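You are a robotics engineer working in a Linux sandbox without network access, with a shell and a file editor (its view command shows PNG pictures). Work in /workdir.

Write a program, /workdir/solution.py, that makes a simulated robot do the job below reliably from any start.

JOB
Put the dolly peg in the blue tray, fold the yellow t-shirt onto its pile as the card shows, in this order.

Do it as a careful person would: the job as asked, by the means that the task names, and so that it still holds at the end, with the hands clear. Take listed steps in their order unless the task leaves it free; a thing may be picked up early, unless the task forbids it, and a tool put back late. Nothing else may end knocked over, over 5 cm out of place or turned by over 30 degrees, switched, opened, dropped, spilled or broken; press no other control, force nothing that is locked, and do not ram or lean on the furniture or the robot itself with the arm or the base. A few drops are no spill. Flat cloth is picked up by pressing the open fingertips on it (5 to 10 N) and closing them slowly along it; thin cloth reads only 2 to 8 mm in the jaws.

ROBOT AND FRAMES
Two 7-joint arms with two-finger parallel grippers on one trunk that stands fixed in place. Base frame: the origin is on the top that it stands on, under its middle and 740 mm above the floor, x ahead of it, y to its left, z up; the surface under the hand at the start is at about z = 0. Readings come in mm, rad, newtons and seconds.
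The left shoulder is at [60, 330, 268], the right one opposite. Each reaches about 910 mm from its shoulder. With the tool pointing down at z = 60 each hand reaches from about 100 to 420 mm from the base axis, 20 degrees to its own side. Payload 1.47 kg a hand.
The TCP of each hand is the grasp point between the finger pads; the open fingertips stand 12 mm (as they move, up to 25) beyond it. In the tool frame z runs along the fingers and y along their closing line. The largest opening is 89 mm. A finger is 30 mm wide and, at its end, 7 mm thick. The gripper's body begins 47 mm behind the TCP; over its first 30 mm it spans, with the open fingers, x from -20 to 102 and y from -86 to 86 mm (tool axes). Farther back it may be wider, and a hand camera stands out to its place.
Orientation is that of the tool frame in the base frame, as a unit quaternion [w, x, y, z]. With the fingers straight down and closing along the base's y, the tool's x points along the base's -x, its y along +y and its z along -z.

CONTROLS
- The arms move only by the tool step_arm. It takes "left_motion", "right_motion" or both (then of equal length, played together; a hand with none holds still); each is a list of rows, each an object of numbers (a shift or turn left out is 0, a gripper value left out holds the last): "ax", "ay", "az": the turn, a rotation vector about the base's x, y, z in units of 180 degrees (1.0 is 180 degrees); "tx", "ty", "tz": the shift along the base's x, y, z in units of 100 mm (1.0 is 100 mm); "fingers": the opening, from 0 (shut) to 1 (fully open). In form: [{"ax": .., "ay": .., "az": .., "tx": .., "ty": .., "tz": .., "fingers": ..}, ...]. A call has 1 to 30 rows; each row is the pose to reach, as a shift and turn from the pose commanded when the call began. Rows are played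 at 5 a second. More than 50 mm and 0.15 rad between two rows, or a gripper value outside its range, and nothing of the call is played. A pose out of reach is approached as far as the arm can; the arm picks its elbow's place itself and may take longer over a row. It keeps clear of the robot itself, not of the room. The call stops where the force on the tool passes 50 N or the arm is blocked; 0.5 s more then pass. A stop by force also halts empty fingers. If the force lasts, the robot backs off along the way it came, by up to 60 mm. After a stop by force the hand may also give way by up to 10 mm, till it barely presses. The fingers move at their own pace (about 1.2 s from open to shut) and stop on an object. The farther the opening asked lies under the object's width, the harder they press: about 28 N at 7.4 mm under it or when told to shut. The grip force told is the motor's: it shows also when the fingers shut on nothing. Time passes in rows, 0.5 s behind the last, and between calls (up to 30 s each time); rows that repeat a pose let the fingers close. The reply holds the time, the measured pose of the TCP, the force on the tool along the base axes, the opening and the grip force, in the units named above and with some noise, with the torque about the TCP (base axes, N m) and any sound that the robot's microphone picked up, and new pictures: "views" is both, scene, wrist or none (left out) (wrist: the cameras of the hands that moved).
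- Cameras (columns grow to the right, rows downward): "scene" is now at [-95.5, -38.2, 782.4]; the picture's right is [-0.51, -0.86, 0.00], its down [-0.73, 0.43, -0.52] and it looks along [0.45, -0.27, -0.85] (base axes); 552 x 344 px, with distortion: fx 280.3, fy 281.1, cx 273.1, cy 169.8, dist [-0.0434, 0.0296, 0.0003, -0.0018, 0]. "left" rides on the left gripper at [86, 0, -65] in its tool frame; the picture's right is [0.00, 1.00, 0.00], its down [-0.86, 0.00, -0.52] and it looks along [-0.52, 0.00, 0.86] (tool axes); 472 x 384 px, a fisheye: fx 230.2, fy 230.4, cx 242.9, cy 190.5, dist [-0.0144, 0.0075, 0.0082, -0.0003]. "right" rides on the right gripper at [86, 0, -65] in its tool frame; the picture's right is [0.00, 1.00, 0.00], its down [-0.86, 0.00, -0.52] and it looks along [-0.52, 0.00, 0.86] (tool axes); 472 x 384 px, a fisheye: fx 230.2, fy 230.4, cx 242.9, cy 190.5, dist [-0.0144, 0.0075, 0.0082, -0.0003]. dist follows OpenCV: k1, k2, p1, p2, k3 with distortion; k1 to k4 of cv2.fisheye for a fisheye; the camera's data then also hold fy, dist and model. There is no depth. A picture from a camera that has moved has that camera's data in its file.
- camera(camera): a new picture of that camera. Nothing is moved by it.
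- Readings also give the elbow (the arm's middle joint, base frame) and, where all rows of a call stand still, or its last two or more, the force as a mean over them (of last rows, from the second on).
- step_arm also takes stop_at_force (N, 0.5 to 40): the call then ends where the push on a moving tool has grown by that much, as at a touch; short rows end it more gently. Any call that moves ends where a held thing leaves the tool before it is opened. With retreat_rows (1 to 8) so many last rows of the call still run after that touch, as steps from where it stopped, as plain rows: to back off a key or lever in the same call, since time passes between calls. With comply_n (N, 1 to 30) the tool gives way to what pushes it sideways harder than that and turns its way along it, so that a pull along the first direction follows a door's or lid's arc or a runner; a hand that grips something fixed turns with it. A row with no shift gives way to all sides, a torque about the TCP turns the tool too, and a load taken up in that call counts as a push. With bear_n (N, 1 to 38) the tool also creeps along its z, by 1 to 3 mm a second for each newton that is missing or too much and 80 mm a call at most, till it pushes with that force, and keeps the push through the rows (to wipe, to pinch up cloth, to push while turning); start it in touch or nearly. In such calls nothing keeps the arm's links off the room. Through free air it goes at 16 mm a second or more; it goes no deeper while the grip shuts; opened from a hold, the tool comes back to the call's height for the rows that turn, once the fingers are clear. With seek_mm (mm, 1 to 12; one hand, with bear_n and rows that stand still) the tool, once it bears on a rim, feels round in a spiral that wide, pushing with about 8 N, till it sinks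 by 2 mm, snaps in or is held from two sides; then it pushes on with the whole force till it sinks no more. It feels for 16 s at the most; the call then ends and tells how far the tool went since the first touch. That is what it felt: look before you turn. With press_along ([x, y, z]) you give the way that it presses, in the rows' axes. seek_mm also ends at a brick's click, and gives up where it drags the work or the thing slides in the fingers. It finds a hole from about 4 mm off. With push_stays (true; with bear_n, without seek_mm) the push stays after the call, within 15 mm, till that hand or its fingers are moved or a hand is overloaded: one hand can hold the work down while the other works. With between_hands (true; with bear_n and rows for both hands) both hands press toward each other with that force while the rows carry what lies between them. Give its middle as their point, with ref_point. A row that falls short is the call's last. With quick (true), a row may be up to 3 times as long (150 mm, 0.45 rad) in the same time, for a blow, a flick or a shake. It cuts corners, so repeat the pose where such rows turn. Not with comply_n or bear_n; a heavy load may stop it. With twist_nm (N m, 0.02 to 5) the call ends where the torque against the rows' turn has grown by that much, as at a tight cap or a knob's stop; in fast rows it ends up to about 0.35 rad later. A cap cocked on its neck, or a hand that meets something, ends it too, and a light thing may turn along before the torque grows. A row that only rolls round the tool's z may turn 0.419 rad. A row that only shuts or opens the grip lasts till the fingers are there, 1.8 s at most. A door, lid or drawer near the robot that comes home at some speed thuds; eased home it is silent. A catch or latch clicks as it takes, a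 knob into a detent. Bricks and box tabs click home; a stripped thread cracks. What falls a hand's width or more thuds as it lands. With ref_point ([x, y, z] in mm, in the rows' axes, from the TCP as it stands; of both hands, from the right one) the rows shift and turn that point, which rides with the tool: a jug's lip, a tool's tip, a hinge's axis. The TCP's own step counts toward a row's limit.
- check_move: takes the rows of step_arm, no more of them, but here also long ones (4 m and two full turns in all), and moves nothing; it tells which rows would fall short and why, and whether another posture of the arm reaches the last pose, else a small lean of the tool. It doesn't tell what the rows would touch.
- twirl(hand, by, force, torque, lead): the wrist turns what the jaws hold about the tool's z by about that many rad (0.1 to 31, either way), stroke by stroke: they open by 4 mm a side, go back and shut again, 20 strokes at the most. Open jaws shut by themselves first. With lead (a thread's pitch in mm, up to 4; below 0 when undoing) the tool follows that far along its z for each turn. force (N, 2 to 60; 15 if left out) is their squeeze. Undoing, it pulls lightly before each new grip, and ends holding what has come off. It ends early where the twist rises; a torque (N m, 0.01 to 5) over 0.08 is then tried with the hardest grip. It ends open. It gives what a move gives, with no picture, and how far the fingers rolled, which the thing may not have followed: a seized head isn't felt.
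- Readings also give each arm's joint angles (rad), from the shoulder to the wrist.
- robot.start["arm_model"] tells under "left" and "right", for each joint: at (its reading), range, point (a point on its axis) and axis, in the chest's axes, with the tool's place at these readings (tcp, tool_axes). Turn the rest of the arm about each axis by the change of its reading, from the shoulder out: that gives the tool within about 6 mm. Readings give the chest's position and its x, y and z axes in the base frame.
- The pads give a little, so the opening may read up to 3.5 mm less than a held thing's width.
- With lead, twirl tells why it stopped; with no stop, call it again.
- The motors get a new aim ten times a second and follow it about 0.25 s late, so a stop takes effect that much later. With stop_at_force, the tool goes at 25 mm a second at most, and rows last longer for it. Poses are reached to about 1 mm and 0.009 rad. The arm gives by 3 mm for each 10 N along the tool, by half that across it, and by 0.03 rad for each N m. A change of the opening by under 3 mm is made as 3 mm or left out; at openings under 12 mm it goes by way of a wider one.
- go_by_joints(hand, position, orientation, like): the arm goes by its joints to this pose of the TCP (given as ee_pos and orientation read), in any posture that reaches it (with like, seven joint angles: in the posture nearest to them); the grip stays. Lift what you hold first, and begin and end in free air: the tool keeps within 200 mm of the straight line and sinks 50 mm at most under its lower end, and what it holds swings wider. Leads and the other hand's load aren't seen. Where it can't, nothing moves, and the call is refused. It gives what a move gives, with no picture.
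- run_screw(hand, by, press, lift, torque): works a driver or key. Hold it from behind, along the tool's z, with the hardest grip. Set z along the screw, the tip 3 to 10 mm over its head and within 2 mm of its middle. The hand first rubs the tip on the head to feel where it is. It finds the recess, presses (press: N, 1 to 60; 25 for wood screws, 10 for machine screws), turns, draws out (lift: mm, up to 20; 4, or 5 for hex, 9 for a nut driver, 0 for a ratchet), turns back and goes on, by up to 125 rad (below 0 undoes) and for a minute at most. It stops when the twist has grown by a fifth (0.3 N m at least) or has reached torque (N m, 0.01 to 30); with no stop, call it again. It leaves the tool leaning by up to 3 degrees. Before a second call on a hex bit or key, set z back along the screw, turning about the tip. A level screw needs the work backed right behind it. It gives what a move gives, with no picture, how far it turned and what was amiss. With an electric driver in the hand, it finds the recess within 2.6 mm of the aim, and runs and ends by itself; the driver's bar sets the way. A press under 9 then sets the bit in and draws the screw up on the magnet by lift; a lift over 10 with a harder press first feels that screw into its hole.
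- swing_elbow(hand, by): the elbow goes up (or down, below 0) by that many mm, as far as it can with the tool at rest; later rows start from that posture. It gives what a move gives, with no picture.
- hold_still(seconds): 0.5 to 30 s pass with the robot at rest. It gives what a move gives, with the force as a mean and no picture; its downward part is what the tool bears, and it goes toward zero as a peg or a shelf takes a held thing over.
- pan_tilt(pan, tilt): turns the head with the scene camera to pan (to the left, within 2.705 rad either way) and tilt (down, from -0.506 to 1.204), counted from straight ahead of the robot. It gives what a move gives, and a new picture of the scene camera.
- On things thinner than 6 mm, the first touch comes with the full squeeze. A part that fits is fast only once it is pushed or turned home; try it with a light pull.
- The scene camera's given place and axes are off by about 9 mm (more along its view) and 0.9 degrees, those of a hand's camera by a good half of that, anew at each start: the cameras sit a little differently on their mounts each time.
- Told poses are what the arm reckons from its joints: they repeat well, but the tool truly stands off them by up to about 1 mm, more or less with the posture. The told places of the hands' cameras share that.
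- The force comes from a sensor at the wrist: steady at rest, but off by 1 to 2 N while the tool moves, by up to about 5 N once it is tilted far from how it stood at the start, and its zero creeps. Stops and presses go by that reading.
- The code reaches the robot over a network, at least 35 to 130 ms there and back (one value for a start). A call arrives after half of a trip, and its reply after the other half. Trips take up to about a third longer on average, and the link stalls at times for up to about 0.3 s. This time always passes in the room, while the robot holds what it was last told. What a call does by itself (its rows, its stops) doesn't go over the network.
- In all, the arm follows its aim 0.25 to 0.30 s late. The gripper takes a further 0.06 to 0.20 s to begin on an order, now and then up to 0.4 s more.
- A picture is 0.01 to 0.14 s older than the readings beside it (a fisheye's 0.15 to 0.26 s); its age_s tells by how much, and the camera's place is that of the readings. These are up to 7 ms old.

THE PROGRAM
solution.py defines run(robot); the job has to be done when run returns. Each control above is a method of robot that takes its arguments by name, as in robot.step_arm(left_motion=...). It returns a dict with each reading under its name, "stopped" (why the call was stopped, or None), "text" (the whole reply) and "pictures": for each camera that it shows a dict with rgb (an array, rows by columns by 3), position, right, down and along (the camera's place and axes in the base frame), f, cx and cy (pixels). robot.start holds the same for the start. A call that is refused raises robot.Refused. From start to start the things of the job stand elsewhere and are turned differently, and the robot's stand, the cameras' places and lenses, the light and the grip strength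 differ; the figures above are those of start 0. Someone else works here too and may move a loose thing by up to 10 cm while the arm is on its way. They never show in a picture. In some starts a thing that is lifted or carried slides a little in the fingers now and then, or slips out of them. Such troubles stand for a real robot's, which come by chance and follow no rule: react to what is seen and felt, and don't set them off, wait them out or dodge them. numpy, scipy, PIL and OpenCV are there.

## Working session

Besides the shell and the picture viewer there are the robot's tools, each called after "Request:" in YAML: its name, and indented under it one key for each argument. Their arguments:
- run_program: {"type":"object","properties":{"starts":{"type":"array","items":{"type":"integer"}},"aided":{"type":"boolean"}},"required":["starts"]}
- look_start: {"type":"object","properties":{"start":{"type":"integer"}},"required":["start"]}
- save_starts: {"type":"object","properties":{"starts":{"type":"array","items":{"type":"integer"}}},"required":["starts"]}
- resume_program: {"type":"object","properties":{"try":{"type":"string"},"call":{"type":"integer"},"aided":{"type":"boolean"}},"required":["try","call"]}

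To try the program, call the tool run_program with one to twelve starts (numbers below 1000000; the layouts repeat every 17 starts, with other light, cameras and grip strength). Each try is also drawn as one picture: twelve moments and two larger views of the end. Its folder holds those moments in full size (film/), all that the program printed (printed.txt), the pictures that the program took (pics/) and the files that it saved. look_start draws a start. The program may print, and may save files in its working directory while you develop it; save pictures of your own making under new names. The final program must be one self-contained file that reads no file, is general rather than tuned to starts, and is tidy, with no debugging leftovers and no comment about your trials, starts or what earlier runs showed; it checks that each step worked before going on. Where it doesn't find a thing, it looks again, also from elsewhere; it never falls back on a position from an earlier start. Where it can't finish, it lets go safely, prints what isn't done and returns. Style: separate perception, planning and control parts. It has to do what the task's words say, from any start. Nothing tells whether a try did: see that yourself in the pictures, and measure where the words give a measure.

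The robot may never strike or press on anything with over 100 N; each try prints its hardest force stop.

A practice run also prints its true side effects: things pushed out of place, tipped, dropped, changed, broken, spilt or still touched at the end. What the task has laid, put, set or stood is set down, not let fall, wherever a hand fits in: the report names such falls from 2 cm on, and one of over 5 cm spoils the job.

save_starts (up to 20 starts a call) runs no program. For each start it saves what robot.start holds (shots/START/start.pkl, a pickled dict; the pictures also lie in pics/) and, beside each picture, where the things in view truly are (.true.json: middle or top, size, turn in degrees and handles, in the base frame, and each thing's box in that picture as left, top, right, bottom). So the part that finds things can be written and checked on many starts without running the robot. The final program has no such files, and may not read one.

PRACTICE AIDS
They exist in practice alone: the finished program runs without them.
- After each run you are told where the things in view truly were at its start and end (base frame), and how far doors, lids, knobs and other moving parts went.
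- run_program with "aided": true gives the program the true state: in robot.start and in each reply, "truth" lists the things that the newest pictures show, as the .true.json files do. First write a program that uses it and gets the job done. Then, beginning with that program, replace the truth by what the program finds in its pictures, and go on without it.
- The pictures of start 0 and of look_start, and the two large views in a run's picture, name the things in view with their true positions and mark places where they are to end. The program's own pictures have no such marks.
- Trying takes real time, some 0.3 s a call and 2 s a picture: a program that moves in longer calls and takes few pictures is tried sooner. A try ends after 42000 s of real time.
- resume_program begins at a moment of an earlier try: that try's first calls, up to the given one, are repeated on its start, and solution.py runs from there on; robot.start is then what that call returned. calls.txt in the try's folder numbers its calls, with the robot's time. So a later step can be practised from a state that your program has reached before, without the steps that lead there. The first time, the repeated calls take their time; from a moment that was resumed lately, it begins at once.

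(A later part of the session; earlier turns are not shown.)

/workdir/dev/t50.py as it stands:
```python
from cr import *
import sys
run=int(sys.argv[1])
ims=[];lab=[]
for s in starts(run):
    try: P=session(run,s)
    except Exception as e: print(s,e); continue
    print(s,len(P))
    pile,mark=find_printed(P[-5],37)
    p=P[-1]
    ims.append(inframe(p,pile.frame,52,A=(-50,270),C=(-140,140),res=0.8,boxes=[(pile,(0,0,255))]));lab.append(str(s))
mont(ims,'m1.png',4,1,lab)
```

Request:
run_program:
  starts: [137,111,129,113,84,114,100,105,115,133,126,121]

```text
start 137: the program ran to its end; ended at 292 s after 195 calls; force stops 0; side effects: none; picture: runs/037_start137/film.png
truly, at the start (base frame, mm): dolly peg middle [668.0, -346.0, 8.0], turned 178.0 degrees; dolly tray top [348.0, -30.0, 4.0], turned 130.0 degrees; yellow t-shirt middle [413.0, -294.0, 2.0], its own corners (two of the hem, then the upper outer ends) [[694.0, -248.0, 2.0], [459.0, -13.0, 2.0], [153.0, -197.0, 3.0], [510.0, -554.0, 3.0]], the middle of its top edge [269.0, -438.0, 2.0], 100% lying open; blue tray middle [348.0, -30.0, 15.0], turned 130.0 degrees; folding card middle [314.0, -692.0, 133.0], turned 138.0 degrees
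truly, at the end (base frame, mm): dolly peg middle [346.0, -33.0, 12.0], turned -139.0 degrees; dolly tray top [348.0, -30.0, 4.0], turned 130.0 degrees; yellow t-shirt middle [730.0, -574.0, 54.0], its own corners (two of the hem, then the upper outer ends) [[688.0, -674.0, 43.0], [632.0, -606.0, 48.0], [729.0, -636.0, 50.0], [656.0, -540.0, 68.0]], the middle of its top edge [629.0, -628.0, 43.0], 27% lying open; folded yellow t-shirt middle [725.0, -583.0, 31.0], turned 122.0 degrees; folded yellow t-shirt middle [727.0, -583.0, 10.0], turned 119.0 degrees; blue tray middle [348.0, -30.0, 15.0], turned 130.0 degrees; folding card middle [314.0, -692.0, 133.0], turned 138.0 degrees

start 111: the program ran to its end; ended at 280 s after 194 calls; force stops 0; side effects: none; picture: runs/037_start111/film.png
truly, at the start (base frame, mm): dolly peg middle [630.0, -434.0, 8.0], turned -126.0 degrees; dolly tray top [198.0, -33.0, 4.0], turned 161.0 degrees; yellow t-shirt middle [413.0, -294.0, 2.0], its own corners (two of the hem, then the upper outer ends) [[694.0, -248.0, 2.0], [459.0, -13.0, 2.0], [153.0, -197.0, 3.0], [510.0, -554.0, 3.0]], the middle of its top edge [269.0, -438.0, 2.0], 100% lying open; blue tray middle [198.0, -33.0, 15.0], turned 161.0 degrees; folding card middle [429.0, -806.0, 133.0], turned 131.0 degrees
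truly, at the end (base frame, mm): dolly peg middle [199.0, -36.0, 12.0], turned -110.0 degrees; dolly tray top [198.0, -33.0, 4.0], turned 161.0 degrees; yellow t-shirt middle [754.0, -592.0, 54.0], its own corners (two of the hem, then the upper outer ends) [[682.0, -672.0, 43.0], [633.0, -594.0, 46.0], [779.0, -657.0, 52.0], [695.0, -551.0, 59.0]], the middle of its top edge [649.0, -628.0, 43.0], 26% lying open; folded yellow t-shirt middle [739.0, -597.0, 31.0], turned 111.0 degrees; folded yellow t-shirt middle [746.0, -602.0, 10.0], turned 108.0 degrees; folding card middle [429.0, -806.0, 133.0], turned 131.0 degrees

start 129: the program ran to its end; ended at 283 s after 194 calls; force stops 0; side effects: none; picture: runs/037_start129/film.png
truly, at the start (base frame, mm): dolly peg middle [635.0, -478.0, 8.0], turned -126.0 degrees; dolly tray top [242.0, -54.0, 4.0], turned 140.0 degrees; yellow t-shirt middle [413.0, -294.0, 2.0], its own corners (two of the hem, then the upper outer ends) [[694.0, -248.0, 2.0], [459.0, -13.0, 2.0], [153.0, -197.0, 3.0], [510.0, -554.0, 3.0]], the middle of its top edge [269.0, -438.0, 2.0], 100% lying open; folding card middle [295.0, -668.0, 133.0], turned 137.0 degrees; blue tray middle [242.0, -54.0, 15.0], turned 140.0 degrees; folded yellow t-shirt middle [768.0, -602.0, 31.0], turned 103.0 degrees; folded yellow t-shirt middle [775.0, -607.0, 10.0], turned 100.0 degrees
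truly, at the end (base frame, mm): dolly peg middle [240.0, -57.0, 12.0], turned -131.0 degrees; dolly tray top [242.0, -54.0, 4.0], turned 140.0 degrees; yellow t-shirt middle [781.0, -604.0, 55.0], its own corners (two of the hem, then the upper outer ends) [[702.0, -696.0, 43.0], [684.0, -587.0, 46.0], [781.0, -647.0, 56.0], [720.0, -564.0, 64.0]], the middle of its top edge [668.0, -642.0, 43.0], 28% lying open; folded yellow t-shirt middle [768.0, -602.0, 31.0], turned 103.0 degrees; folded yellow t-shirt middle [775.0, -607.0, 10.0], turned 100.0 degrees; blue tray middle [242.0, -54.0, 15.0], turned 140.0 degrees

start 113: the program ran to its end; ended at 269 s after 194 calls; force stops 0; side effects: none; picture: runs/037_start113/film.png
truly, at the start (base frame, mm): dolly peg middle [641.0, -484.0, 8.0], turned -136.0 degrees; dolly tray top [181.0, -54.0, 4.0], turned 126.0 degrees; yellow t-shirt middle [413.0, -294.0, 2.0], its own corners (two of the hem, then the upper outer ends) [[694.0, -248.0, 2.0], [459.0, -13.0, 2.0], [153.0, -197.0, 3.0], [510.0, -554.0, 3.0]], the middle of its top edge [269.0, -438.0, 2.0], 100% lying open; folding card middle [459.0, -747.0, 133.0], turned 133.0 degrees; blue tray middle [181.0, -54.0, 15.0], turned 126.0 degrees; folded yellow t-shirt middle [733.0, -619.0, 31.0], turned 143.0 degrees
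truly, at the end (base frame, mm): dolly peg middle [178.0, -57.0, 12.0], turned -144.0 degrees; dolly tray top [181.0, -54.0, 4.0], turned 126.0 degrees; yellow t-shirt middle [740.0, -609.0, 54.0], its own corners (two of the hem, then the upper outer ends) [[736.0, -739.0, 46.0], [618.0, -646.0, 49.0], [781.0, -652.0, 50.0], [667.0, -595.0, 57.0]], the middle of its top edge [668.0, -700.0, 43.0], 28% lying open; folded yellow t-shirt middle [736.0, -622.0, 31.0], turned 142.0 degrees; folded yellow t-shirt middle [739.0, -625.0, 10.0], turned 141.0 degrees; folding card middle [459.0, -747.0, 133.0], turned 133.0 degrees

start 84: the program ran to its end; ended at 295 s after 202 calls; force stops 0; side effects: none; picture: runs/037_start84/film.png
truly, at the start (base frame, mm): dolly peg middle [600.0, -433.0, 8.0], turned 178.0 degrees; dolly tray top [200.0, -55.0, 4.0], turned 128.0 degrees; yellow t-shirt middle [413.0, -294.0, 2.0], its own corners (two of the hem, then the upper outer ends) [[694.0, -248.0, 2.0], [459.0, -13.0, 2.0], [153.0, -197.0, 3.0], [510.0, -554.0, 3.0]], the middle of its top edge [269.0, -438.0, 2.0], 100% lying open; folding card middle [378.0, -759.0, 133.0], turned 135.0 degrees; blue tray middle [200.0, -55.0, 15.0], turned 128.0 degrees
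truly, at the end (base frame, mm): dolly peg middle [197.0, -59.0, 12.0], turned -143.0 degrees; dolly tray top [200.0, -55.0, 4.0], turned 128.0 degrees; yellow t-shirt middle [807.0, -544.0, 55.0], its own corners (two of the hem, then the upper outer ends) [[790.0, -686.0, 47.0], [711.0, -568.0, 48.0], [815.0, -610.0, 50.0], [755.0, -511.0, 55.0]], the middle of its top edge [723.0, -624.0, 43.0], 27% lying open; folded yellow t-shirt middle [804.0, -559.0, 31.0], turned 132.0 degrees; folded yellow t-shirt middle [806.0, -559.0, 10.0], turned 130.0 degrees

start 114: the program ran to its end; ended at 273 s after 194 calls; force stops 0; side effects: none; picture: runs/037_start114/film.png
truly, at the start (base frame, mm): dolly peg middle [639.0, -313.0, 8.0], turned -111.0 degrees; dolly tray top [217.0, 12.0, 4.0], turned 113.0 degrees; yellow t-shirt middle [377.0, -259.0, 2.0], its own corners (two of the hem, then the upper outer ends) [[659.0, -213.0, 2.0], [424.0, 22.0, 2.0], [118.0, -162.0, 3.0], [475.0, -519.0, 3.0]], the middle of its top edge [234.0, -402.0, 2.0], 100% lying open; folding card middle [316.0, -659.0, 133.0], turned 134.0 degrees; folded yellow t-shirt middle [698.0, -562.0, 31.0], turned 147.0 degrees; blue tray middle [217.0, 12.0, 15.0], turned 113.0 degrees; folded yellow t-shirt middle [705.0, -568.0, 10.0], turned 144.0 degrees
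truly, at the end (base frame, mm): dolly peg middle [219.0, 10.0, 12.0], turned -157.0 degrees; dolly tray top [217.0, 12.0, 4.0], turned 113.0 degrees; yellow t-shirt middle [698.0, -545.0, 53.0], its own corners (two of the hem, then the upper outer ends) [[734.0, -690.0, 46.0], [606.0, -599.0, 46.0], [751.0, -581.0, 50.0], [619.0, -546.0, 56.0]], the middle of its top edge [622.0, -633.0, 43.0], 28% lying open; folded yellow t-shirt middle [698.0, -562.0, 31.0], turned 147.0 degrees; folded yellow t-shirt middle [705.0, -568.0, 10.0], turned 144.0 degrees; folding card middle [316.0, -659.0, 133.0], turned 134.0 degrees; blue tray middle [217.0, 12.0, 15.0], turned 113.0 degrees

start 100: the program ran to its end; ended at 279 s after 193 calls; force stops 0; side effects: none; picture: runs/037_start100/film.png
truly, at the start (base frame, mm): dolly peg middle [670.0, -335.0, 8.0], turned -120.0 degrees; dolly tray top [212.0, -24.0, 4.0], turned 150.0 degrees; yellow t-shirt middle [413.0, -294.0, 2.0], its own corners (two of the hem, then the upper outer ends) [[694.0, -248.0, 2.0], [459.0, -13.0, 2.0], [153.0, -197.0, 3.0], [510.0, -554.0, 3.0]], the middle of its top edge [269.0, -438.0, 2.0], 100% lying open; folding card middle [414.0, -779.0, 133.0], turned 130.0 degrees; blue tray middle [212.0, -24.0, 15.0], turned 150.0 degrees; folded yellow t-shirt middle [700.0, -620.0, 31.0], turned 114.0 degrees; folded yellow t-shirt middle [707.0, -624.0, 10.0], turned 112.0 degrees
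truly, at the end (base frame, mm): dolly peg middle [211.0, -27.0, 12.0], turned -120.0 degrees; dolly tray top [212.0, -24.0, 4.0], turned 150.0 degrees; yellow t-shirt middle [714.0, -604.0, 54.0], its own corners (two of the hem, then the upper outer ends) [[654.0, -723.0, 44.0], [603.0, -584.0, 47.0], [725.0, -658.0, 49.0], [659.0, -552.0, 58.0]], the middle of its top edge [597.0, -632.0, 43.0], 29% lying open; folded yellow t-shirt middle [700.0, -620.0, 31.0], turned 114.0 degrees; folded yellow t-shirt middle [707.0, -624.0, 10.0], turned 112.0 degrees; folding card middle [414.0, -779.0, 133.0], turned 130.0 degrees; blue tray middle [212.0, -24.0, 15.0], turned 150.0 degrees

start 105: the program ran to its end; ended at 280 s after 192 calls; force stops 0; side effects: none; picture: runs/037_start105/film.png
truly, at the start (base frame, mm): dolly peg middle [622.0, -398.0, 8.0], turned -128.0 degrees; dolly tray top [297.0, 28.0, 4.0], turned 142.0 degrees; yellow t-shirt middle [413.0, -294.0, 2.0], its own corners (two of the hem, then the upper outer ends) [[694.0, -248.0, 2.0], [459.0, -13.0, 2.0], [153.0, -197.0, 3.0], [510.0, -554.0, 3.0]], the middle of its top edge [269.0, -438.0, 2.0], 100% lying open; blue tray middle [297.0, 28.0, 15.0], turned 142.0 degrees; folding card middle [478.0, -796.0, 133.0], turned 123.0 degrees; folded yellow t-shirt middle [735.0, -554.0, 31.0], turned 130.0 degrees; folded yellow t-shirt middle [735.0, -552.0, 10.0], turned 127.0 degrees
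truly, at the end (base frame, mm): dolly peg middle [297.0, 25.0, 12.0], turned -128.0 degrees; dolly tray top [297.0, 28.0, 4.0], turned 142.0 degrees; yellow t-shirt middle [742.0, -542.0, 54.0], its own corners (two of the hem, then the upper outer ends) [[722.0, -670.0, 43.0], [645.0, -578.0, 50.0], [777.0, -582.0, 51.0], [667.0, -526.0, 63.0]], the middle of its top edge [646.0, -609.0, 44.0], 27% lying open; folded yellow t-shirt middle [735.0, -554.0, 31.0], turned 130.0 degrees; folded yellow t-shirt middle [735.0, -552.0, 10.0], turned 127.0 degrees; blue tray middle [297.0, 28.0, 15.0], turned 142.0 degrees; folding card middle [478.0, -796.0, 133.0], turned 123.0 degrees

start 115: the program ran to its end; ended at 284 s after 193 calls; force stops 0; side effects: none; picture: runs/037_start115/film.png
truly, at the start (base frame, mm): dolly peg middle [600.0, -334.0, 8.0], turned -145.0 degrees; dolly tray top [236.0, 24.0, 4.0], turned 117.0 degrees; yellow t-shirt middle [377.0, -259.0, 2.0], its own corners (two of the hem, then the upper outer ends) [[659.0, -213.0, 2.0], [424.0, 22.0, 2.0], [118.0, -162.0, 3.0], [475.0, -519.0, 3.0]], the middle of its top edge [234.0, -402.0, 2.0], 100% lying open; blue tray middle [236.0, 24.0, 15.0], turned 117.0 degrees; folding card middle [370.0, -722.0, 133.0], turned 133.0 degrees; folded yellow t-shirt middle [708.0, -550.0, 31.0], turned 103.0 degrees
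truly, at the end (base frame, mm): dolly peg middle [236.0, 21.0, 12.0], turned -153.0 degrees; dolly tray top [236.0, 24.0, 4.0], turned 117.0 degrees; yellow t-shirt middle [721.0, -544.0, 54.0], its own corners (two of the hem, then the upper outer ends) [[637.0, -646.0, 56.0], [609.0, -533.0, 46.0], [723.0, -624.0, 53.0], [682.0, -482.0, 57.0]], the middle of its top edge [604.0, -547.0, 45.0], 26% lying open; folded yellow t-shirt middle [708.0, -550.0, 31.0], turned 103.0 degrees; folded yellow t-shirt middle [715.0, -554.0, 10.0], turned 100.0 degrees; folding card middle [370.0, -722.0, 133.0], turned 133.0 degrees; blue tray middle [236.0, 24.0, 15.0], turned 117.0 degrees

start 133: the program ran to its end; ended at 274 s after 194 calls; force stops 0; side effects: none; picture: runs/037_start133/film.png
truly, at the start (base frame, mm): dolly peg middle [615.0, -438.0, 8.0], turned -159.0 degrees; dolly tray top [222.0, -54.0, 4.0], turned 123.0 degrees; yellow t-shirt middle [413.0, -294.0, 2.0], its own corners (two of the hem, then the upper outer ends) [[694.0, -248.0, 2.0], [459.0, -13.0, 2.0], [153.0, -197.0, 3.0], [510.0, -554.0, 3.0]], the middle of its top edge [269.0, -438.0, 2.0], 100% lying open; blue tray middle [222.0, -54.0, 15.0], turned 123.0 degrees; folding card middle [450.0, -814.0, 133.0], turned 138.0 degrees; folded yellow t-shirt middle [783.0, -580.0, 31.0], turned 125.0 degrees; folded yellow t-shirt middle [783.0, -578.0, 10.0], turned 122.0 degrees
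truly, at the end (base frame, mm): dolly peg middle [219.0, -58.0, 12.0], turned -148.0 degrees; dolly tray top [222.0, -54.0, 4.0], turned 123.0 degrees; yellow t-shirt middle [791.0, -572.0, 54.0], its own corners (two of the hem, then the upper outer ends) [[758.0, -705.0, 38.0], [684.0, -604.0, 46.0], [820.0, -623.0, 50.0], [725.0, -535.0, 63.0]], the middle of its top edge [693.0, -633.0, 43.0], 28% lying open; folded yellow t-shirt middle [783.0, -581.0, 31.0], turned 125.0 degrees; folded yellow t-shirt middle [783.0, -578.0, 10.0], turned 122.0 degrees; folding card middle [450.0, -814.0, 133.0], turned 138.0 degrees; blue tray middle [222.0, -54.0, 15.0], turned 123.0 degrees

start 126: the program ran to its end; ended at 274 s after 194 calls; force stops 0; side effects: none; picture: runs/037_start126/film.png
truly, at the start (base frame, mm): dolly peg middle [662.0, -328.0, 8.0], turned -173.0 degrees; dolly tray top [266.0, 59.0, 4.0], turned 153.0 degrees; yellow t-shirt middle [377.0, -259.0, 2.0], its own corners (two of the hem, then the upper outer ends) [[659.0, -213.0, 2.0], [424.0, 22.0, 2.0], [118.0, -162.0, 3.0], [475.0, -519.0, 3.0]], the middle of its top edge [234.0, -402.0, 2.0], 100% lying open; folding card middle [360.0, -714.0, 133.0], turned 143.0 degrees; blue tray middle [266.0, 59.0, 15.0], turned 153.0 degrees
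truly, at the end (base frame, mm): dolly peg middle [265.0, 58.0, 12.0], turned -117.0 degrees; dolly tray top [266.0, 59.0, 4.0], turned 153.0 degrees; yellow t-shirt middle [744.0, -516.0, 53.0], its own corners (two of the hem, then the upper outer ends) [[765.0, -616.0, 43.0], [657.0, -589.0, 47.0], [804.0, -541.0, 50.0], [667.0, -532.0, 57.0]], the middle of its top edge [689.0, -621.0, 43.0], 28% lying open; folded yellow t-shirt middle [746.0, -534.0, 31.0], turned 161.0 degrees; folded yellow t-shirt middle [748.0, -531.0, 10.0], turned 159.0 degrees; blue tray middle [266.0, 59.0, 15.0], turned 153.0 degrees; folding card middle [360.0, -714.0, 133.0], turned 143.0 degrees

start 121: the program ran to its end; ended at 276 s after 195 calls; force stops 0; side effects: none; picture: runs/037_start121/film.png
truly, at the start (base frame, mm): dolly peg middle [711.0, -318.0, 8.0], turned -131.0 degrees; dolly tray top [211.0, -72.0, 4.0], turned 130.0 degrees; yellow t-shirt middle [413.0, -294.0, 2.0], its own corners (two of the hem, then the upper outer ends) [[694.0, -248.0, 2.0], [459.0, -13.0, 2.0], [153.0, -197.0, 3.0], [510.0, -554.0, 3.0]], the middle of its top edge [269.0, -438.0, 2.0], 100% lying open; folding card middle [452.0, -780.0, 133.0], turned 129.0 degrees; blue tray middle [211.0, -72.0, 15.0], turned 130.0 degrees; folded yellow t-shirt middle [687.0, -603.0, 31.0], turned 130.0 degrees; folded yellow t-shirt middle [687.0, -600.0, 10.0], turned 127.0 degrees
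truly, at the end (base frame, mm): dolly peg middle [207.0, -76.0, 12.0], turned -141.0 degrees; dolly tray top [211.0, -72.0, 4.0], turned 130.0 degrees; yellow t-shirt middle [696.0, -594.0, 53.0], its own corners (two of the hem, then the upper outer ends) [[664.0, -716.0, 43.0], [580.0, -625.0, 46.0], [735.0, -650.0, 51.0], [617.0, -583.0, 56.0]], the middle of its top edge [605.0, -661.0, 43.0], 27% lying open; folded yellow t-shirt middle [687.0, -603.0, 31.0], turned 130.0 degrees; folded yellow t-shirt middle [687.0, -600.0, 10.0], turned 127.0 degrees; folding card middle [452.0, -780.0, 133.0], turned 129.0 degrees
```

```bash
cd /workdir; cmp solution.py dev/clean037.py && echo same037; for d in runs/037_*; do echo "$d: $(cat $d/printed.txt 2>/dev/null | head -3)"; done; cd dev; export PYTHONPATH=.:$PYTHONPATH; python t50.py 37; python meas2.py 37
```

```text
same037
runs/037_start100: 
runs/037_start105: 
runs/037_start111: 
runs/037_start113: 
runs/037_start114: 
runs/037_start115: 
runs/037_start121: 
runs/037_start126: 
runs/037_start129: 
runs/037_start133: 
runs/037_start137: 
runs/037_start84: 
84 27
100 27
105 27
111 27
113 27
114 27
115 27
121 27
126 27
129 27
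133 27
137 27
84          182      212      230       27        3        9        1       -8       81        9       11        6        4
100         195      216      228       18        4        5        1       -8       85        3       22       13       -1
105         189      205      233       11        5        8        1       -1       86        8        8        3        3
111         187      194      226        2        6       12        2        0       77        0        5       -1       -2
113         193      215      228        6       14        8        1        2       76       11       15        0        1
114         196      223      229       25        2        9        3       -8       81       13       17        8        6
115         182      202      233       11        7       10        6       -3       73        4        8        4        3
121         188      209      231       10       11        9        1        0       84       11        9        2       -0
126         192      205      228        9        4        6        0       -8       87       -4       17       11        1
129         199      214      233        9        5       12        1       -2       77       18        7       -0        4
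133         191      204      227        9        4        7        1       -2       87       10        5       -1       -0
137         188      203      230       13        2       10        0       -2       86        7        7       -1        3
              W     Wmax        L      far     near   collar     fold      ang     fill    e_far   e_near   e_fold e_collar
mean      190.1    208.4    229.5     12.5      5.6      8.7      1.6     -3.1     81.8      7.7     10.9      3.6      1.7
std         4.9      7.4      2.2      7.0      3.4      2.0      1.5      3.4      4.7      5.7      5.3      4.7      2.3
```

View /workdir/dev/m1.png

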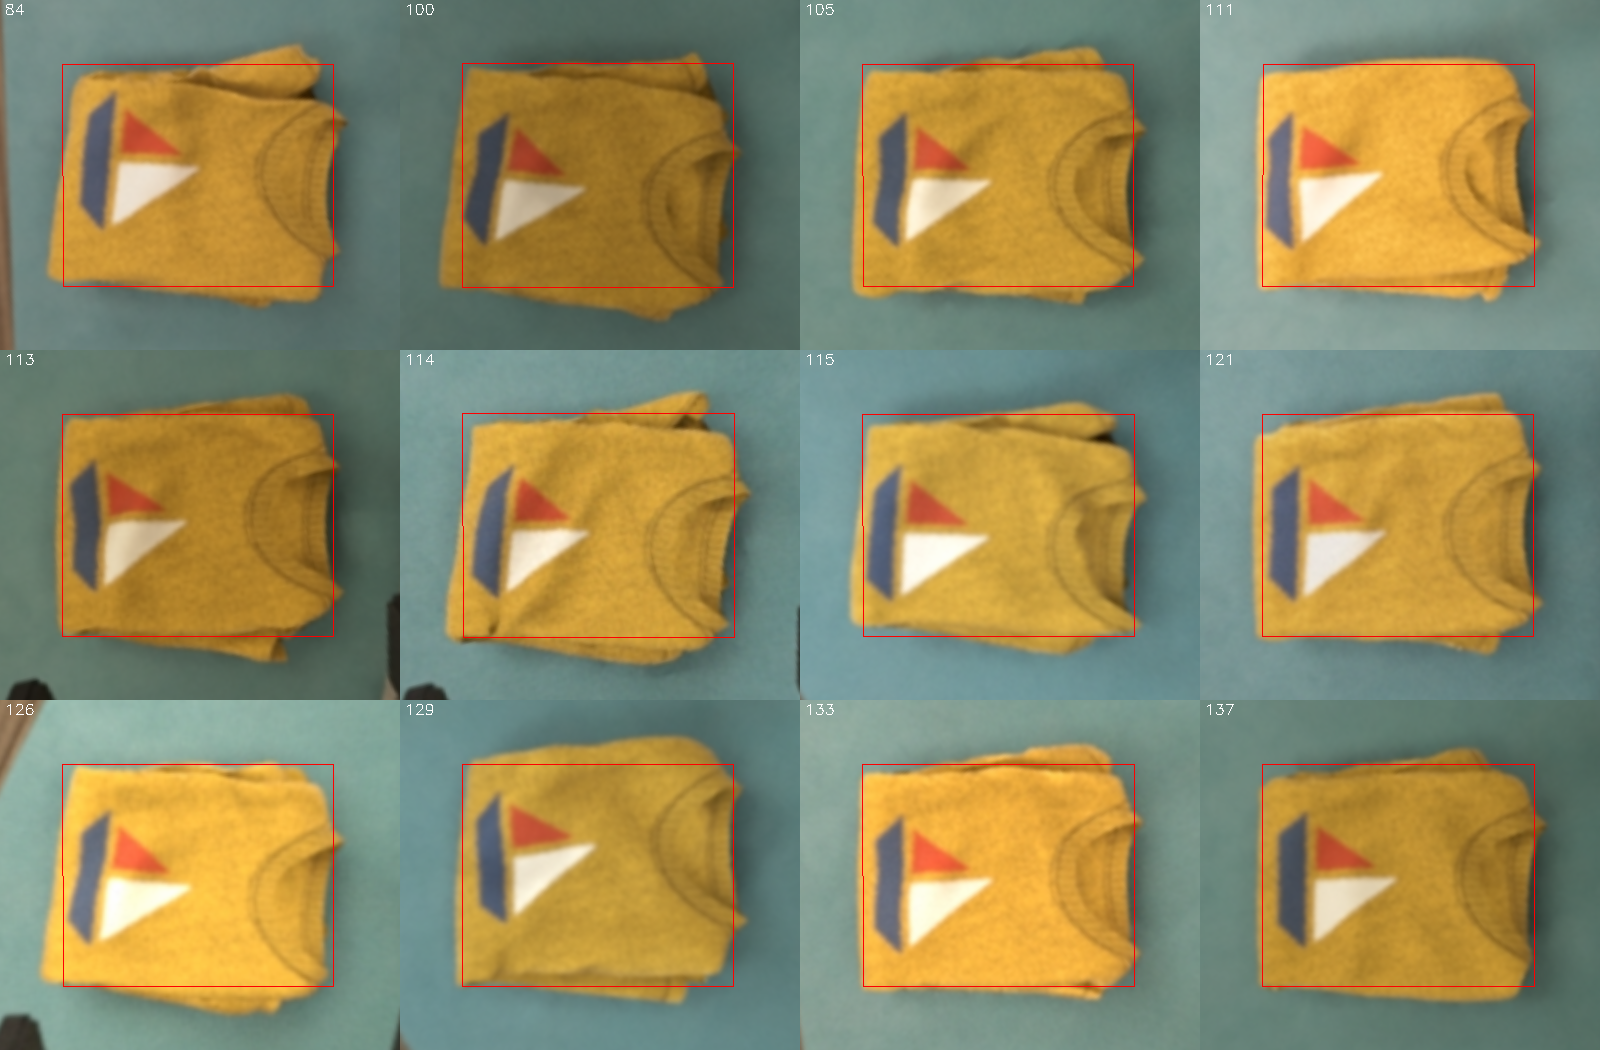

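```bash
cd /workdir; cp dev/old036/c_plan.py src/c_plan.py; cp dev/clean036.py solution.py; cmp solution.py dev/clean036.py && python -m py_compile solution.py && grep -n "^HEM_DRIFT" solution.py; grep -nE "open\(|pickle|imwrite|truth" solution.py
```

```text
466:HEM_DRIFT = 8          # the hem drifts to the right by this much as it is carried and the packet is turned over
```

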